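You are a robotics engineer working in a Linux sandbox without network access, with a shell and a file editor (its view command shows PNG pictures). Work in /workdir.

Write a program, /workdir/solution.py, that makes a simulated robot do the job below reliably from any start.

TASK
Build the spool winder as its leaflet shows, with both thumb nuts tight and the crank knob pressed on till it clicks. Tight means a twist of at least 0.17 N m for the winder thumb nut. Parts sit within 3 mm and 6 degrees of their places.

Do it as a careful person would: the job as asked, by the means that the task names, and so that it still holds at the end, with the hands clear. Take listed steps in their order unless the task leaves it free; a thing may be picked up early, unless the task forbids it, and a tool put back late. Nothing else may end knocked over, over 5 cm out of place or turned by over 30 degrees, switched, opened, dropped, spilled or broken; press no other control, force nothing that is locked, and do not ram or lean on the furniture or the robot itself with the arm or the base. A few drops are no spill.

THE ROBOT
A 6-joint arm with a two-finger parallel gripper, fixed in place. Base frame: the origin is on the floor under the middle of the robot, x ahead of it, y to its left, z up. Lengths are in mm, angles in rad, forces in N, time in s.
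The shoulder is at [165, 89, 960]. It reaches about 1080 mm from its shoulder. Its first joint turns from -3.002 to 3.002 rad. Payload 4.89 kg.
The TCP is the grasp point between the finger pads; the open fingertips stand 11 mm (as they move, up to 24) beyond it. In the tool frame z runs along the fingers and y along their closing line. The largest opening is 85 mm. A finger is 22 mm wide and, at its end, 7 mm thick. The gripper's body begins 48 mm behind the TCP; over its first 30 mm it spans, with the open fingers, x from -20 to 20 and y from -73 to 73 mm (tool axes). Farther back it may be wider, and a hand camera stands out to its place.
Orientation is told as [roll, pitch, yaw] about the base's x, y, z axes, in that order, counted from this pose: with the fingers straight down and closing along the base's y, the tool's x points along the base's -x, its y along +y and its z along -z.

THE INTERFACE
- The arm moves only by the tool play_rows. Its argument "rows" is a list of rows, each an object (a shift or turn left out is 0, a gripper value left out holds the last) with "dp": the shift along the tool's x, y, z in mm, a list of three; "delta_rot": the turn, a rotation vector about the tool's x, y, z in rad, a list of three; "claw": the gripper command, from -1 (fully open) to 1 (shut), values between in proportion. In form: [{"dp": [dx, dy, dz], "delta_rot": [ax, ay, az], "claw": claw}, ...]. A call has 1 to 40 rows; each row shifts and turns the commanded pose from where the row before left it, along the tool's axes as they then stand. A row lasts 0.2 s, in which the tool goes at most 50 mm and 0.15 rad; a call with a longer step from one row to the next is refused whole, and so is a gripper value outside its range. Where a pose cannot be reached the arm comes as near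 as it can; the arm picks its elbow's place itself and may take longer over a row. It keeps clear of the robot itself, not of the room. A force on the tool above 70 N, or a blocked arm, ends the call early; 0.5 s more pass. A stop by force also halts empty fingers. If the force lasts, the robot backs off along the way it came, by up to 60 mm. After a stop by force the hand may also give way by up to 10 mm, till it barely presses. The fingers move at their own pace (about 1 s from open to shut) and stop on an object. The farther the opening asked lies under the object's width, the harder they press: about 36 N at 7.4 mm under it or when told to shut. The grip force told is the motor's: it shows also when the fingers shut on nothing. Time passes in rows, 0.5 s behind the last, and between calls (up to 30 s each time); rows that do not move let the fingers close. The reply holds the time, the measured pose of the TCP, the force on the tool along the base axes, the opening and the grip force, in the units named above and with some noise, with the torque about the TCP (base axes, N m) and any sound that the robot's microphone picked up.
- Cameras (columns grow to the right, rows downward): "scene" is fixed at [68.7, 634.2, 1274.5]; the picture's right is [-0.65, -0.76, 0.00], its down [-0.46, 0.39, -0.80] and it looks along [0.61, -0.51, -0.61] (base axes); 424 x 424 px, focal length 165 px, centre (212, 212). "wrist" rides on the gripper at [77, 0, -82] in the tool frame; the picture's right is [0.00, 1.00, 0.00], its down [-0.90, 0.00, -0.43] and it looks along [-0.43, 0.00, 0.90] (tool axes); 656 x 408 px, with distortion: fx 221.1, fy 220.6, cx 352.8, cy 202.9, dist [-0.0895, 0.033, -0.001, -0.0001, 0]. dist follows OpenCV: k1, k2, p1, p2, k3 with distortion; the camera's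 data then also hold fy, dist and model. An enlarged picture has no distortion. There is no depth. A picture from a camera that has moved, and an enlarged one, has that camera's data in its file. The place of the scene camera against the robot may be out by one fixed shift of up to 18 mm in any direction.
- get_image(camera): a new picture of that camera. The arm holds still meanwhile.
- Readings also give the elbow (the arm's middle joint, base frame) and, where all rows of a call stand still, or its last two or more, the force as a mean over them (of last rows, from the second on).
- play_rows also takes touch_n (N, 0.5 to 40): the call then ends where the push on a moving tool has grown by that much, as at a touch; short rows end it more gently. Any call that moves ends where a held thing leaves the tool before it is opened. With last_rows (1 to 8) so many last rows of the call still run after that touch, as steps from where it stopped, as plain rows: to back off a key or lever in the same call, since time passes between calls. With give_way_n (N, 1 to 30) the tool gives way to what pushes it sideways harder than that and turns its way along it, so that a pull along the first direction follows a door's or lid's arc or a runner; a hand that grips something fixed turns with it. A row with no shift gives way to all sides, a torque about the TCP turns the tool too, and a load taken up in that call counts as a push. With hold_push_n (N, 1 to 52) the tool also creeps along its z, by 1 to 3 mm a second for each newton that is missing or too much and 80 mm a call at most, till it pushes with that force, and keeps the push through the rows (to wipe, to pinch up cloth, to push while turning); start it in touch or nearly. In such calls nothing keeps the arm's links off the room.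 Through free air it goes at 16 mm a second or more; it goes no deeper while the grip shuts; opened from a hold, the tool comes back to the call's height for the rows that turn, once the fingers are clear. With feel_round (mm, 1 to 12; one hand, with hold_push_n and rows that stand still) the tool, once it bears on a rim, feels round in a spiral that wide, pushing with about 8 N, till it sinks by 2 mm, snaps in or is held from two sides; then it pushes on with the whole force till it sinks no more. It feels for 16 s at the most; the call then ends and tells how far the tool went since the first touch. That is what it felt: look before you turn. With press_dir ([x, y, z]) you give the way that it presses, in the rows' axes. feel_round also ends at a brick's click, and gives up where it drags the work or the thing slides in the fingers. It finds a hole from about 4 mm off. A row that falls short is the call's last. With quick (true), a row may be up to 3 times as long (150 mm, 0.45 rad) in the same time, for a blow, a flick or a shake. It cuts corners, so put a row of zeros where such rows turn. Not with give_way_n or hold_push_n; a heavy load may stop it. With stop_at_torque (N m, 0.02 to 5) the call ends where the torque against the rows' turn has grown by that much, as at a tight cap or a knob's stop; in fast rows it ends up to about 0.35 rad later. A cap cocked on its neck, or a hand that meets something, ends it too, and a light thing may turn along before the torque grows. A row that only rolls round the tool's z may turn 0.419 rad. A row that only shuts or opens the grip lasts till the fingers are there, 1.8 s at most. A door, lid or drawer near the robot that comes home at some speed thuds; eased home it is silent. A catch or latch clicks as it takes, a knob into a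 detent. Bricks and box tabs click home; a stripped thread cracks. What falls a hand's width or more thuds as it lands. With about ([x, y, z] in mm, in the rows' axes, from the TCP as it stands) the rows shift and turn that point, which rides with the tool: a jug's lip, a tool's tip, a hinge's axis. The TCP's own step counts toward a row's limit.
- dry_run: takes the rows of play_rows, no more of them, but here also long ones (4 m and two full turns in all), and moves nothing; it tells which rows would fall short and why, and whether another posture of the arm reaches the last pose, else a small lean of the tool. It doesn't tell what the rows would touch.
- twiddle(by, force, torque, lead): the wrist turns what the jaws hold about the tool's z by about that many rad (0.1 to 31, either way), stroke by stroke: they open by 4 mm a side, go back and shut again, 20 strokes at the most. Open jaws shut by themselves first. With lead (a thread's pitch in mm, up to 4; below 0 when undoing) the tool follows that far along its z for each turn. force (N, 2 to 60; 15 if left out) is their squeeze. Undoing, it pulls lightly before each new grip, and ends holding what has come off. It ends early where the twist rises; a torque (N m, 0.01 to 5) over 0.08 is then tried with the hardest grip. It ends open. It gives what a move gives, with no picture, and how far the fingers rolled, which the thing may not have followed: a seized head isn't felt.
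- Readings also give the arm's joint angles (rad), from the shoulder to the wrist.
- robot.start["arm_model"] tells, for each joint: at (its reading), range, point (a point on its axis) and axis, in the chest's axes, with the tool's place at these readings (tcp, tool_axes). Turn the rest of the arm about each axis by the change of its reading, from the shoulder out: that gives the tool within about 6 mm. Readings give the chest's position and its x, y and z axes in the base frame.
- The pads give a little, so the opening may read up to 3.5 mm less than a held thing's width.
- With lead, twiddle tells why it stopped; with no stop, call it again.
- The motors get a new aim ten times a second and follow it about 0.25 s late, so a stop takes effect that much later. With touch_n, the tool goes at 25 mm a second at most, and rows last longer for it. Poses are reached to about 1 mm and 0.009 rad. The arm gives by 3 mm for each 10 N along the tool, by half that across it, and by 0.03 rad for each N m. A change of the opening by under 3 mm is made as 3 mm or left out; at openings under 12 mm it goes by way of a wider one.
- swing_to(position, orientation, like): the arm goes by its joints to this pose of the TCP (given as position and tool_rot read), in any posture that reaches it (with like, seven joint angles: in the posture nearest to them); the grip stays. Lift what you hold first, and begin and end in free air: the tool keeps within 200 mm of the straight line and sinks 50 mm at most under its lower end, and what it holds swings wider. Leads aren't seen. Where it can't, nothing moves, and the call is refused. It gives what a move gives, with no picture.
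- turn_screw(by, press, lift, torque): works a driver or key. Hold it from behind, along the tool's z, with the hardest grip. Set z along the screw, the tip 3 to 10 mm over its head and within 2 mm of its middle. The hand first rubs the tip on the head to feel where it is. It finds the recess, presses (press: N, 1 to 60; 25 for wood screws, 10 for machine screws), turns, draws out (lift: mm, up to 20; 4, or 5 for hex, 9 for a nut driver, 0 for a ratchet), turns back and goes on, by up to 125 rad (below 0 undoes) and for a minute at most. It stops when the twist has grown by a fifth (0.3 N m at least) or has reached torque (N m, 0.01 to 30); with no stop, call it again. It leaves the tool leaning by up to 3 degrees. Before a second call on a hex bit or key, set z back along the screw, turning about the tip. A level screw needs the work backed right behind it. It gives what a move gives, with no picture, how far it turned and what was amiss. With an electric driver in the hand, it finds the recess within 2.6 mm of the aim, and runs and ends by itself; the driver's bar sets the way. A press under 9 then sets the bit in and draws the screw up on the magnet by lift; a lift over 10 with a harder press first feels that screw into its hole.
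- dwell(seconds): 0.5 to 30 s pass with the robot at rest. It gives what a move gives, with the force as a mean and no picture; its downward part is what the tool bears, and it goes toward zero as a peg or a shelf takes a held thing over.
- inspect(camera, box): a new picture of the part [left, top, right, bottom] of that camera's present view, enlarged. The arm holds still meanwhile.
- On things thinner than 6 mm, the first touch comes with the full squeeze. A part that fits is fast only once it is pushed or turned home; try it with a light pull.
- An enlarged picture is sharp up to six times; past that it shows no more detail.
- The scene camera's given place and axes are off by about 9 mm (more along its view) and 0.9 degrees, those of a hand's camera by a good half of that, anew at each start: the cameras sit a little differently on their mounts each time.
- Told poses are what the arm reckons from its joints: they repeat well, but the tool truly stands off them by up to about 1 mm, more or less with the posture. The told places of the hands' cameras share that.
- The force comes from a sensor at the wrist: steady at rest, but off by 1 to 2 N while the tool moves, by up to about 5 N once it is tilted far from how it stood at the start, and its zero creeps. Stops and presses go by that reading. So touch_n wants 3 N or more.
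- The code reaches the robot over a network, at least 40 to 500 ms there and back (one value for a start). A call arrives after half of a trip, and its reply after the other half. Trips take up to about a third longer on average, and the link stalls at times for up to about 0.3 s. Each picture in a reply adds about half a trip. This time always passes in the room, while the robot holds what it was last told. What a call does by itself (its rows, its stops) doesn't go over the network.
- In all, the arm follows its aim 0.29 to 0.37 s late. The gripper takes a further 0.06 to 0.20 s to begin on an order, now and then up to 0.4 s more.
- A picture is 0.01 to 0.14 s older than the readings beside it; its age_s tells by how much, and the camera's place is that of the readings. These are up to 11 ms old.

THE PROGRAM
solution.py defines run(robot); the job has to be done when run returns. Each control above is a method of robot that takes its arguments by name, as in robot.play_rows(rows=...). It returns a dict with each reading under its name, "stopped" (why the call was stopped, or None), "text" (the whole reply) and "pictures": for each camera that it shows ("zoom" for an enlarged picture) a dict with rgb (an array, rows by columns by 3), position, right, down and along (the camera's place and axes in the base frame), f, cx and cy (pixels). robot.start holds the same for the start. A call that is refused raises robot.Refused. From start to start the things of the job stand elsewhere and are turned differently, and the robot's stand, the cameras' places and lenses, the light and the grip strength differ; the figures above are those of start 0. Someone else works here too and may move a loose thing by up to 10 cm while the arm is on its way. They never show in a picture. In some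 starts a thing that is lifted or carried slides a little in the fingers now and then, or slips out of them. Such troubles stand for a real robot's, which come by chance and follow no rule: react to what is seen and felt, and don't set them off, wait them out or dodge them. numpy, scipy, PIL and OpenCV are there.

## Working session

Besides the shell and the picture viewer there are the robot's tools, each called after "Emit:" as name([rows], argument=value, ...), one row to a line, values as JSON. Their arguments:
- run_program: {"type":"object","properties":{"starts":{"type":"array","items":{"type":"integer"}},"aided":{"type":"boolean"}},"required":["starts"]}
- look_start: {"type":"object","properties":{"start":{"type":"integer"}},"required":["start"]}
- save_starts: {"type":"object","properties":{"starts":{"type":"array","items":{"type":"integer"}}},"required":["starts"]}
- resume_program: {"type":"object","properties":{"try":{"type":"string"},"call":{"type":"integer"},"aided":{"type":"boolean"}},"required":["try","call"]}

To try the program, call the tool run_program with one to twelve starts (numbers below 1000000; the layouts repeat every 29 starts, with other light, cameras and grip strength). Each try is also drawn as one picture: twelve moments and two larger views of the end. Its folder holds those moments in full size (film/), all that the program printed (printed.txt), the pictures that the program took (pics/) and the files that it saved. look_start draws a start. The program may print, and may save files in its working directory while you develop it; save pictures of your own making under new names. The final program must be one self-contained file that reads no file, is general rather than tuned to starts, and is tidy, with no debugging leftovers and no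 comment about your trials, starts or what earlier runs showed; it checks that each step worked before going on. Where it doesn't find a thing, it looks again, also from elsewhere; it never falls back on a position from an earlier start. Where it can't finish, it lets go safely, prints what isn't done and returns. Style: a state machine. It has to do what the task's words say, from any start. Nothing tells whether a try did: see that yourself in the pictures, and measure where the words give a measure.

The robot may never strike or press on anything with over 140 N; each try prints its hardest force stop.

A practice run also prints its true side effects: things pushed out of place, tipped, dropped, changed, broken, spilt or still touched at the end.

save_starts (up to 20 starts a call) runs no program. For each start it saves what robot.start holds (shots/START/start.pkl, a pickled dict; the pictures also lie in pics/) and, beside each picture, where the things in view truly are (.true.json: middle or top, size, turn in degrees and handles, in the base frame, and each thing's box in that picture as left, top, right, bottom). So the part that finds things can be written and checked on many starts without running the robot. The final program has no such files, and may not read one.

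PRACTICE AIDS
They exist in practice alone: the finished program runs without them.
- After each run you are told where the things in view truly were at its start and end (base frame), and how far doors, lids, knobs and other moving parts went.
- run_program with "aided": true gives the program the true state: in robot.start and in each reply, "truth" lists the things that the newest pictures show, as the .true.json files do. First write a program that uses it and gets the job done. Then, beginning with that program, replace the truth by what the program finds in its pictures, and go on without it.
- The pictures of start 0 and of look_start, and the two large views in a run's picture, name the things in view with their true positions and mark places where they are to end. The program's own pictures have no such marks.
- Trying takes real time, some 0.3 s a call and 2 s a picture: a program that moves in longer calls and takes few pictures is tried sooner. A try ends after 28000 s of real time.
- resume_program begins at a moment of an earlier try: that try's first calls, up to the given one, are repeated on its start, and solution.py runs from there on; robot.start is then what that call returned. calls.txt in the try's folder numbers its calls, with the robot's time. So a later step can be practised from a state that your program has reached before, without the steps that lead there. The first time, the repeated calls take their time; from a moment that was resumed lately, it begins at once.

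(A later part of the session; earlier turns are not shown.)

```bash
cd /workdir; r=$(ls -d runs/*_start65 | tail -1); cut -c1-200 $r/log.txt | head -40
```

```text
[('winder crank', [328.0, 598.0, 824.0], 46.0, 6, [807.0, 841.0]), ('crank knob', [342.0, 614.0, 836.0], 130.0, 6, [819.0, 852.0])]
on seat q 0.30 [2.69 1.22 0.22] tilt 5.3
on seat q 0.29 [2.76 1.28 0.25] tilt 5.6
Setback in CHECK: the crank knob stands 2.9 mm and 6 degrees off its seat
== 18:RECOVER crank knob call 857 clock 1798.1 real 4
[('winder crank', [328.0, 598.0, 824.0], 46.0, 6, [807.0, 841.0]), ('crank knob', [342.0, 614.0, 836.0], 130.0, 6, [819.0, 852.0])]
on seat q 0.26 [2.02 2.15 0.22] tilt 5.3
on seat q 0.27 [1.9  2.04 0.26] tilt 5.4
Setback in CHECK: the crank knob stands 2.8 mm and 5 degrees off its seat
== 18:RECOVER crank knob call 864 clock 1812.4 real 10
[('winder crank', [328.0, 598.0, 824.0], 46.0, 6, [807.0, 841.0]), ('crank knob', [342.0, 614.0, 836.0], 130.0, 6, [819.0, 852.0])]
on seat q 0.26 [2.02 1.86 0.29] tilt 5.1
on seat q 0.28 [2.01 1.78 0.28] tilt 5.6
Setback in CHECK: the crank knob stands 2.7 mm and 6 degrees off its seat
== 18:RECOVER crank knob call 871 clock 1826.7 real 14
[('winder crank', [328.0, 598.0, 824.0], 46.0, 6, [807.0, 841.0]), ('crank knob', [342.0, 614.0, 836.0], 130.0, 6, [819.0, 852.0])]
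on seat q 0.28 [2.09 2.04 0.1 ] tilt 5.4
on seat q 0.26 [1.95 2.06 0.33] tilt 5.4
Setback in CHECK: the crank knob stands 2.9 mm and 5 degrees off its seat
== 18:RECOVER crank knob call 878 clock 1841.0 real 19
[('winder crank', [328.0, 598.0, 824.0], 46.0, 6, [807.0, 841.0]), ('crank knob', [342.0, 614.0, 836.0], 130.0, 6, [819.0, 852.0])]
on seat q 0.29 [2.06 2.02 0.31] tilt 5.3
on seat q 0.28 [2.04 1.96 0.27] tilt 5.5
Setback in CHECK: the crank knob stands 2.8 mm and 5 degrees off its seat
== 18:RECOVER crank knob call 885 clock 1855.3 real 23
[('winder crank', [328.0, 598.0, 824.0], 46.0, 6, [807.0, 841.0]), ('crank knob', [342.0, 614.0, 836.0], 130.0, 6, [819.0, 852.0])]
on seat q 0.24 [2.11 1.89 0.29] tilt 5.4
on seat q 0.26 [2.14 1.9  0.26] tilt 5.6
Setback in CHECK: the crank knob stands 2.9 mm and 6 degrees off its seat
== 18:RECOVER crank knob call 892 clock 1869.9 real 28
[('winder crank', [328.0, 598.0, 824.0], 46.0, 6, [807.0, 841.0]), ('crank knob', [342.0, 614.0, 836.0], 130.0, 6, [819.0, 852.0])]
on seat q 0.23 [1.9  2.28 0.71] tilt 4.7
on seat q 0.21 [1.97 2.26 0.58] tilt 4.6
Setback in CHECK: the crank knob is not seen on its seat
== 18:RECOVER crank knob call 899 clock 1884.2 real 33
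locate crank knob 2 False q 0.26 lead 0.10 tilt 6
locate crank knob 2 True q 0.26 lead 0.10 tilt 6
locate crank knob 3 False q 0.26 lead 0.10 tilt 6
locate crank knob 3 True q 0.26 lead 0.10 tilt 6
locate crank knob 4 False q 0.29 lead 0.13 tilt 6
```

```bash
cd /workdir && ls dev && wc -l dev/p*.py && cat dev/pa_job.py
```

```text
devlib.py
e3.py
final.py
hublog.py
inhand_data.py
inhand_fit.py
lg.sh
mc_edge.py
mc_far.py
mc_plan.py
mk.sh
model.py
mont.py
ov.py
p1_core.py
p2_vision.py
p3_kit.py
p4_parts.py
p5_world.py
p6_find.py
p7_gauge.py
p8_grasp.py
p9_hand.py
pa_job.py
resume.py
resume2.py
snap_clean.py
stress.py
sub.py
t_kit.py
t_mem.py
t_survey.py
v.py
   400 dev/p1_core.py
   383 dev/p2_vision.py
   133 dev/p3_kit.py
   119 dev/p4_parts.py
   223 dev/p5_world.py
   209 dev/p6_find.py
   194 dev/p7_gauge.py
   253 dev/p8_grasp.py
   261 dev/p9_hand.py
   452 dev/pa_job.py
  2627 total


# ----------------------------------------------------------------------------- the job

@dataclass(eq=False)
class Fixture:
    """A hole's mouth or a stud's top on the base plate."""
    shape: Shape
    place: np.ndarray


@dataclass(eq=False)
class Step:
    """One part of the leaflet: what it goes on, its foot's height over the plate, and how it is fitted."""
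    kind: Kind
    supports: list
    level: float
    fit: object
    part: Part = None


def leaflet():
    studs = [Fixture(STUD, place + UP * 58.0) for place in STUDS]
    axles = [Step(AXLE, [Fixture(Shape().bore(4.05, 0.0), hole)], -11.6, Hand.fit_pin) for hole in AXLE_HOLES]
    spacers = [Step(SPACER, [axle], 0.0, Hand.fit_loose) for axle in axles[2:]]
    gears = [Step(kind, [axle], level, Hand.fit_gear) for kind, axle, level in zip(
        (CRANK_GEAR, DOUBLE_GEAR, IDLER_GEAR, SPINDLE_GEAR), axles, (0.3, 0.3, 12.2, 12.2))]
    pillars = [Step(PILLAR, [stud], 0.0, Hand.fit_loose) for stud in studs]
    bridge = Step(BRIDGE, studs, 34.2, Hand.fit_loose)
    nuts = [Step(NUT, [stud], 43.8, Hand.slide_home) for stud in studs]
    crank = Step(CRANK, [gears[0]], 45.4, Hand.fit_crank)
    hub = Step(HUB, [gears[3]], 45.3, Hand.fit_hub)
    post = Step(POST, [Fixture(Shape().bore(5.05, 0.0), POST_HOLE)], -10.7, Hand.fit_pin)
    knob = Step(KNOB, [crank], 56.0, Hand.fit_knob)
    roller = Step(ROLLER, [post], 86.6, Hand.fit_loose)
    return [*axles, *spacers, *gears, *pillars, bridge, *nuts, crank, hub, post, knob, roller]


PATIENCE = 30    # grasps, searches and setbacks in one step before the job is given up

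# The views that calibrate the camera: the point looked at (kit frame), from which side, the slant and the distance.
PLATE_VIEWS = ((-170, 20, 0.0, 0.1, 400), (170, 20, 0.0, 0.1, 400), (0, 130, 0.0, 0.1, 400), (0, 20, 0.0, 0.7, 280),
               (0, 20, -1.4, 0.3, 210), (0, 20, 0.0, 0.35, 200), (0, 20, 1.4, 0.3, 210))


class State(Enum):
    FIND_KIT = auto()
    CALIBRATE = auto()
    SURVEY = auto()
    TOUCH_PLATE = auto()
    NEXT_STEP = auto()
    SIGHT = auto()
    LOCATE = auto()
    SEARCH = auto()
    PLAN = auto()
    MAKE_ROOM = auto()
    SHIFT = auto()
    PICK = auto()
    FIT = auto()
    SET_DOWN = auto()
    TIGHTEN = auto()
    PRESS = auto()
    CHECK = auto()
    ALIGN = auto()
    RECOVER = auto()
    LEAVE = auto()
    DONE = auto()


class Builder:
    """The state machine. Each state is the method of its name and returns the next state."""

    def __init__(self, robot):
        self.robot, self.arm = robot, Arm(robot)
        self.eye, self.kin = Eye(robot, self.arm), self.arm.kin
        self.world = World(self.kin, None)
        self.pilot = Pilot(self.arm, self.eye, self.world)
        self.gauge = Gauge(self.pilot)
        self.hand = Hand(self.gauge)
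        self.steps, self.sightings, self.tiles, self.doubted, self.fallen = leaflet(), [], [], [], set()
        self.step = self.part = self.seat = self.sighted = self.travel = None
        self.grasp = self.fastening = self.lost_at = None
        self.surveys = self.searches = self.attempts = self.detours = 0
        self.parking = self.level_known = False

    def run(self):
        state = State.FIND_KIT
        while state is not State.DONE:
            self.attempts += state in (State.PLAN, State.SEARCH, State.ALIGN, State.RECOVER)
            if self.attempts > PATIENCE:
                state = State.LEAVE
            TAG(state, self)
            try:
                state = getattr(self, state.name.lower())()
            except (Setback, self.robot.Refused, ValueError, cv2.error) as trouble:
                print("Setback in %s: %s" % (state.name, trouble))
                LOG(traceback.format_exc()[-900:]) if not isinstance(trouble, Setback) else None
                state = State.DONE if state is State.LEAVE else State.RECOVER
        undone = [step.kind.name for step in self.steps if step.part is None]
        print("Not done: " + ", ".join(undone) if undone else "The spool winder is built.")

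    @property
    def away(self):
        return bearing(self.world.kit.R[:, 1])

    def find_kit(self):
        arm, eye, origin = self.arm, self.eye, self.kin.origin
        first, level = self.kin.azimuth(arm.pose.p), max(arm.pose.p[2], origin[2] + 150.0)
        self.pilot.go(arm.line(arm.aim, arm.aim.shifted(UP * (level - arm.aim.p[2])), 40.0))
        for side in (0.0, 0.7, -0.7, 1.3, -1.3):
            tool = Pose(vec(*origin[:2], level) + heading(first + side) * 470.0, tool_rotation(first + side, -0.15))
            self.pilot.go(arm.arc(arm.aim, tool), opening=MAX_OPENING, rest=1)
            bridge = spot_bridge(eye.take([0, 0, *eye.size]), origin)
            if bridge is None:
                continue
            tool = eye.viewpoint(bridge.apply([0, 80, 0]), bearing(bridge.R[:, 1]), 0.25, 400.0, 0.1)
            self.pilot.go(arm.arc(arm.aim, tool), rest=1)
            picture = eye.frame(bridge.apply(grid((-220, 220), (-50, 230), [0])))
            self.world.kit = spot_plate(picture, bridge.p[2])
            if self.world.kit is not None:
                eye.gains = white_balance(picture, self.world.kit)
                return State.CALIBRATE
        raise Setback("the winder's base is not in sight")

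    def calibrate(self):
        """Finds the camera's mounting error and the kit frame from many views of the plate's holes."""
        kit, terrain, self.sightings = self.world.kit, self.world.terrain(), []
        for x, y, side, slant, distance in PLATE_VIEWS:
            self.pilot.look_from(kit.apply([x, y, 0]), self.away + side, slant, distance, terrain)
            picture = self.eye.frame(kit.apply(grid((-100, 100), (-22, 75), [0])))
            pixels = plate_holes_in(picture, kit)
            if pixels is not None:
                self.sightings.append((picture, pixels))
        if len(self.sightings) < 5:
            raise Setback("the plate's holes show in only %d views" % len(self.sightings))
        self.eye.mount_error, self.world.kit, misfit = adjust(self.sightings, kit)
        LOG("cal", len(self.sightings), self.eye.mount_error.p.round(2), self.world.kit.p.round(2), round(misfit, 3))
        if misfit > 0.6:
            raise Setback("the views of the plate disagree by %.1f mm" % misfit)
        kit = self.world.kit
        self.world.parts = [Part(kind, Pose(kit.apply(place), kit.R)) for kind, place in (
            *((AXLE, place) for place in RACK_PLACES[:4]), (POST, RACK_PLACES[4] + UP * 3.0), (BRIDGE, BRIDGE_REST))]
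        return State.SURVEY

    def tile_picture(self, middle):
        return self.eye.frame(middle + grid((-175, 175), (-122, 122), [0]) @ self.world.kit.R.T)

    def survey(self):
        """Looks down on the whole table, tile by tile, each time from slightly different places."""
        terrain, tiles = self.world.terrain(), []
        shift = 25.0 * heading(2.4 * self.surveys) * bool(self.surveys)
        self.surveys += 1
        for column, x in enumerate((-345, -115, 115, 345)):
            for y in (-125, 55, 235)[::1 if column % 2 else -1]:
                middle = self.world.kit.apply(vec(x, y, BOARD) + shift)
                self.pilot.look_from(middle, self.away, 0.1, 400.0, terrain)
                tiles.append((middle, self.tile_picture(middle)))
        survey = Survey(self.world, [picture for _, picture in tiles], self.fallen)
        survey.run(self.doubted)
        LOG("survey", len(self.world.parts))
        self.world.cloths, self.tiles = survey.cloths(), self.tiles or tiles
        return State.LOCATE if self.level_known else State.TOUCH_PLATE

    def touch_plate(self):
        """Takes the plate's height from a light touch of the fingertips on a bare part of it."""
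        arm, kit, terrain, opening = self.arm, self.world.kit, self.world.terrain(), 20.0
        tools = [Pose(kit.apply([x, 28.0, fingertip(opening)]), tool_rotation(self.away))
                 for x in (10, 60, -50, 100, -100)]
        tool = next((tool for tool in tools if terrain.hand_gap(tool, opening, terrain.ROOMY) > -1.0), None)
        if tool is None:
            raise Setback("no bare place on the plate")
        self.pilot.travel(tool.shifted(UP * 8.0), terrain, opening=opening)
        touched = arm.move(tool.shifted(UP * -6.0), step=1.5, touch_n=4.0)
        level = arm.pose.p[2] - fingertip(opening)
        self.pilot.go(arm.line(arm.aim, tool.shifted(UP * 20.0), 10.0))
        if not touched or abs(level - kit.p[2]) > 4.0:
            raise Setback("the plate is not felt where it is seen")
        self.eye.mount_error, self.world.kit, _ = adjust(self.sightings, kit, level)
        LOG("cal", self.eye.mount_error.p.round(2), self.world.kit.p.round(2))
        for part in self.world.parts:
            part.pose = part.pose.shifted(self.world.kit.p - kit.p)
        for _, picture in self.tiles:
            picture.camera = picture.told @ self.eye.mount_error
        self.level_known = True
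        return State.NEXT_STEP

    def next_step(self):
        self.step = next((step for step in self.steps if step.part is None), None)
        self.searches = self.attempts = self.detours = self.arm.clicks = 0
        self.seat = self.fastening = None
        self.kin.declined.clear()
        return State.SIGHT if self.step else State.LEAVE

    def sight(self):
        """Measures the peg, pegs or hole that the step's part goes on, and from them its seat."""
        step, tops = self.step, []
        for support in step.supports:
            if isinstance(support, Fixture):
                expected = Pose(self.world.kit.apply(support.place), self.world.kit.R)
                tops.append(self.gauge.sight(support.shape, expected, np.zeros(3)).p)
                if norm((tops[-1] - expected.p)[:2]) > 1.2:
                    self.world.follow_board((tops[-1] - expected.p) * vec(1, 1, 0))
            else:
                part = support.part
                part.pose = self.gauge.sight(part.kind.shape, part.pose, UP * part.kind.height, part)
                tops.append(part.pose.apply(part.kind.peg))
        yaw = bearing(self.world.kit.R[:, 0])
        if step.kind is BRIDGE:
            yaw = bearing(tops[1] - tops[0])
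        elif step.kind is CRANK:
            yaw += wrap(bearing(step.supports[0].part.pose.R[:, 0]) - yaw, np.pi / 2)
        top = np.mean(tops, axis=0)
        self.seat = self.sighted = Pose(vec(*top[:2], self.world.kit.p[2] + step.level), turn(UP * yaw))
        self.travel = top[2] - self.seat.p[2]
        return State.LOCATE

    def locate(self):
        """Measures the nearest loose part of the step's kind, once all that has fallen is accounted for."""
        kind = self.step.kind
        unsure = [part for part in self.world.parts if part.fallen]
        loose = [part for part in self.world.parts if not part.placed and part.kind in lookalikes(kind)
                 and (part.kind is kind or not part.measured)]
        if not unsure and (not loose or self.searches < 3 and any(map(self.world.lacks, self.fallen))):
            return State.SEARCH
        self.part = min(unsure or loose, key=lambda part: (part.kind is not kind, norm(part.centre - self.seat.p)))
        if not self.gauge.locate(self.part):
            return self.miss(self.part)
        if self.part.kind is not kind:
            return State.LOCATE
        if self.on_peg(self.part.pose) and (kind in (NUT, KNOB) or self.seated(self.part.pose)):
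            return self.fasten()
        return State.PLAN

    def miss(self, part):
        """Forgets a part that is not where it was taken to be."""
        print("Looking for a missing %s." % part.kind.name)
        self.world.parts.remove(part)
        self.fallen.update(lookalikes(part.kind))
        if part.fallen and not part.measured:
            self.doubted.append(part)
        else:
            self.lost_at, self.searches = self.lost_at if part.fallen else part.centre, 0
        return State.SEARCH

    def search(self):
        """Looks for what has changed since the first survey: where a part was lost, then all over the table."""
        self.searches += 1
        if self.searches % 7 == 0:
            self.doubted.clear()
        if self.lost_at is None or self.searches % 3 == 0:
            return State.SURVEY
        reach = 230.0 if self.searches % 3 == 1 else np.inf
        tiles = [(middle, before) for middle, before in self.tiles if norm((middle - self.lost_at)[:2]) < reach]
        terrain, pictures = self.world.terrain(), []
        for middle, before in tiles:
            self.pilot.travel(before.tool, terrain, opening=MAX_OPENING)
            pictures.append(self.tile_picture(middle))
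        Survey(self.world, pictures, self.fallen, [before for _, before in tiles]).run(self.doubted)
        return State.LOCATE

    def plan_fitting(self, planner):
        kind = self.step.kind
        period = kind.spin if kind in (CRANK_GEAR, CRANK, BRIDGE) else 0.0
        drops = [drop for drop in (4.0, 9.0, 15.0) if drop < self.travel - 8.0 and kind in (SPACER, PILLAR, ROLLER)]
        return planner.plan(holds(kind), self.seat, period, [0.0] + drops)

    def plan(self):
        """Plans to fit the part at once or, failing that, to set it down where it can be taken for that."""
        planner = Planner(self.world, self.part)
        self.grasp = self.plan_fitting(planner)
        self.parking = self.grasp is None
        if self.parking:
            self.grasp = next((plan for plan in islice(planner.parkings(), 10)
                               if self.plan_fitting(planner.supposing(plan.goal))), None)
        if not self.grasp and self.part.pose.tilt > 1.4 and not self.part.kind.lies:
            self.grasp = planner.turn_over()
        LOGPLAN(self)
        return State.PICK if self.grasp else State.MAKE_ROOM

    def make_room(self):
        """Plans to move a loose part that keeps the hand from the step's part or from its seat."""
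        part, places = self.part, (self.part.centre, self.seat.p)
        stuck = not Planner(self.world, part).ways_to_park()
        self.detours += 1

        def distance(other):
            return min(norm((other.centre - place)[:2]) for place in places[:2 - stuck]) - 2.0 * other.kind.radius

        def hinders(other):
            planner = Planner(self.world, part, other)
            return bool(planner.ways_to_park() if stuck else self.plan_fitting(planner))

        near = sorted((other for other in self.world.parts if other is not part and not other.placed
                       and distance(other) < 90.0), key=distance)[:5]
        for other in [*filter(hinders, near)] or near * (self.detours % 2 == 0):
            if not self.gauge.locate(other):
                return self.miss(other)
            self.grasp = next(Planner(self.world, other).parkings(places), None)
            if self.grasp:
                self.part = other
                LOGPLAN(self)
                return State.PICK
        return State.SHIFT

    def shift(self):
        """Sets the part down anywhere else or, where it cannot be taken, pushes or rolls it into the open."""
        part, planner = self.part, Planner(self.world, self.part)
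        self.grasp = next(planner.parkings(), None)
        LOGPLAN(self)
        if self.grasp:
            return State.PICK
        for tool, shift in planner.pushes():
            return self.moved(unit(shift) * (self.hand.push(tool, shift) - PUSH_SLACK))
        for tool, shift in planner.drags():
            self.hand.drag(tool, shift)
            return self.moved(shift / 2)
        if self.detours % 4 == 3:
            self.doubted.append(part)
            return self.miss(part)
        raise Setback("the hand has no room to take or fit the %s" % part.kind.name)

    def moved(self, shift):
        """Has the part measured anew after it was moved by about this shift."""
        part = self.part
        part.pose, part.fallen = part.pose.shifted(shift), True
        self.lost_at = part.centre
        return State.LOCATE

    def pick(self):
        self.lost_at = self.part.centre
        self.hand.pick(self.part, self.grasp)
        return State.SET_DOWN if self.parking else State.FIT

    def fit(self):
        hand = self.hand
        hand.carry(self.travel + 4.0)
        self.step.fit(hand, self.travel)
        hand.release()
        self.seat = Pose(vec(*self.part.pose.p[:2], self.seat.p[2]), hand.goal.R)
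        hand.withdraw()
        return self.fasten()

    def set_down(self):
        self.hand.carry(6.0 + self.grasp.place.drop)
        self.hand.set_down()
        self.hand.release()
        self.hand.withdraw()
        self.lost_at = self.part.centre
        return State.LOCATE

    def fasten(self):
        """The state that follows once the part is on its peg."""
        self.fastening = {NUT: State.TIGHTEN, KNOB: State.PRESS}.get(self.step.kind)
        return self.fastening or State.CHECK

    def tool_over_seat(self, height, opening):
        """The upright tool whose fingertips stand this high over the seat."""
        return Pose(self.seat.p + UP * (height + fingertip(opening)), tool_rotation(self.kin.azimuth(self.seat.p)))

    def tighten(self):
        hand, tool = self.hand, self.tool_over_seat(4.7, NUT.width)
        height = float(np.clip(self.part.pose.p[2] - self.seat.p[2], 0.0, 8.0))
        hand.fingers_to(tool.shifted(UP * height), NUT.width + 12.0)
        self.part.pose = self.seat
        hand.run_down(tool, height)
        twist = hand.tighten(tool)
        hand.withdraw()
        if twist < LEAST_TWIST:
            raise Setback("the nut bears a twist of only %.2f N m" % twist)
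        print("A thumb nut bears a twist of %.2f N m." % twist)
        return State.CHECK

    def press(self):
        if not self.arm.clicks:
            self.hand.press(self.tool_over_seat(KNOB.height, 0.0))
            self.hand.withdraw(25.0)
        if not self.arm.clicks:
            raise Setback("the knob has not clicked")
        return State.CHECK

    def on_peg(self, pose):
        return norm((pose.p - self.seat.p)[:2]) < 2.5 and pose.tilt < 0.2

    def seated(self, pose):
        return self.on_peg(pose) and abs(pose.p[2] - self.seat.p[2]) < 1.9 and pose.tilt < 0.085

    def check(self):
        """Looks whether the part sits in its place, as sighted or as felt. The knob's place turns with the crank."""
        part, knob = self.part, self.part.kind is KNOB
        fit = self.gauge.on_seat(part, self.seat, 14.0 if knob else 3.0)
        if fit.quality < 0.25:
            self.fastening = None
            raise Setback("the %s is not seen on its seat" % part.kind.name)
        part.pose = fit.pose
        self.seat = min(self.seat, self.sighted, key=lambda seat: norm(seat.p - fit.pose.p))
        if knob:
            crank = self.step.supports[0].part
            crank.pose = Pose(crank.pose.p, turn(UP * bearing(fit.pose.p - crank.pose.p)))
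            self.seat = Pose(vec(*crank.pose.apply(CRANK.peg)[:2], self.seat.p[2]), self.seat.R)
            if self.on_peg(fit.pose) and abs(self.crank_offset) > 0.05 and self.attempts < PATIENCE - 6:
                return State.ALIGN
        if not self.seated(fit.pose):
            raise Setback("the %s stands %.1f mm and %.0f degrees off its seat"
                          % (part.kind.name, norm(fit.pose.p - self.seat.p), np.degrees(fit.pose.tilt)))
        part.placed, self.step.part = True, part
        return State.NEXT_STEP

    @property
    def crank_offset(self):
        """The turn that would make the crank point along the bridge, as the leaflet shows it."""
        return wrap(bearing(self.world.kit.R[:, 0]) - bearing(self.step.supports[0].part.pose.R[:, 0]))

    def align(self):
        angle, centre = self.crank_offset, self.step.supports[0].part.pose.p
        self.hand.wind(self.tool_over_seat(8.0, KNOB.width), angle + 0.02 * np.sign(angle), centre)
        self.part.pose = self.seat = self.seat.turned(UP * angle, centre)
        self.hand.withdraw(30.0)
        return State.CHECK

    def recover(self):
        """Frees the hand after a setback and picks the state from which to try again."""
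        arm, hand = self.arm, self.hand
        arm.aim = arm.pose
        if hand.holding:
            hand.put_back()
            return State.LOCATE if self.on_peg(self.part.pose) else State.SIGHT
        if hand.part is not None:
            last = arm.pose @ hand.held
            hand.let_go()
            self.lost_at = last.p
            if self.on_peg(last):
                self.part.pose = self.seat
            return State.LOCATE if norm((last.p - self.part.pose.p)[:2]) < 60.0 else self.miss(self.part)
        if not self.world.parts:
            return State.FIND_KIT
        if not self.level_known:
            return State.SURVEY
        return self.fastening or (State.LOCATE if self.seat else State.SIGHT)

    def leave(self):
        """Lets go of what the hand may still hold, on whatever is under it, and takes the hand clear."""
        arm = self.arm
        arm.aim = arm.pose
        if self.hand.holding:
            arm.move(arm.aim.shifted(UP * -250.0), step=4.0, touch_n=4.0)
            self.hand.let_go()
        arm.move(arm.aim.shifted(UP * 60.0), step=20.0)
        return State.DONE


def run(robot):
    Builder(robot).run()
```

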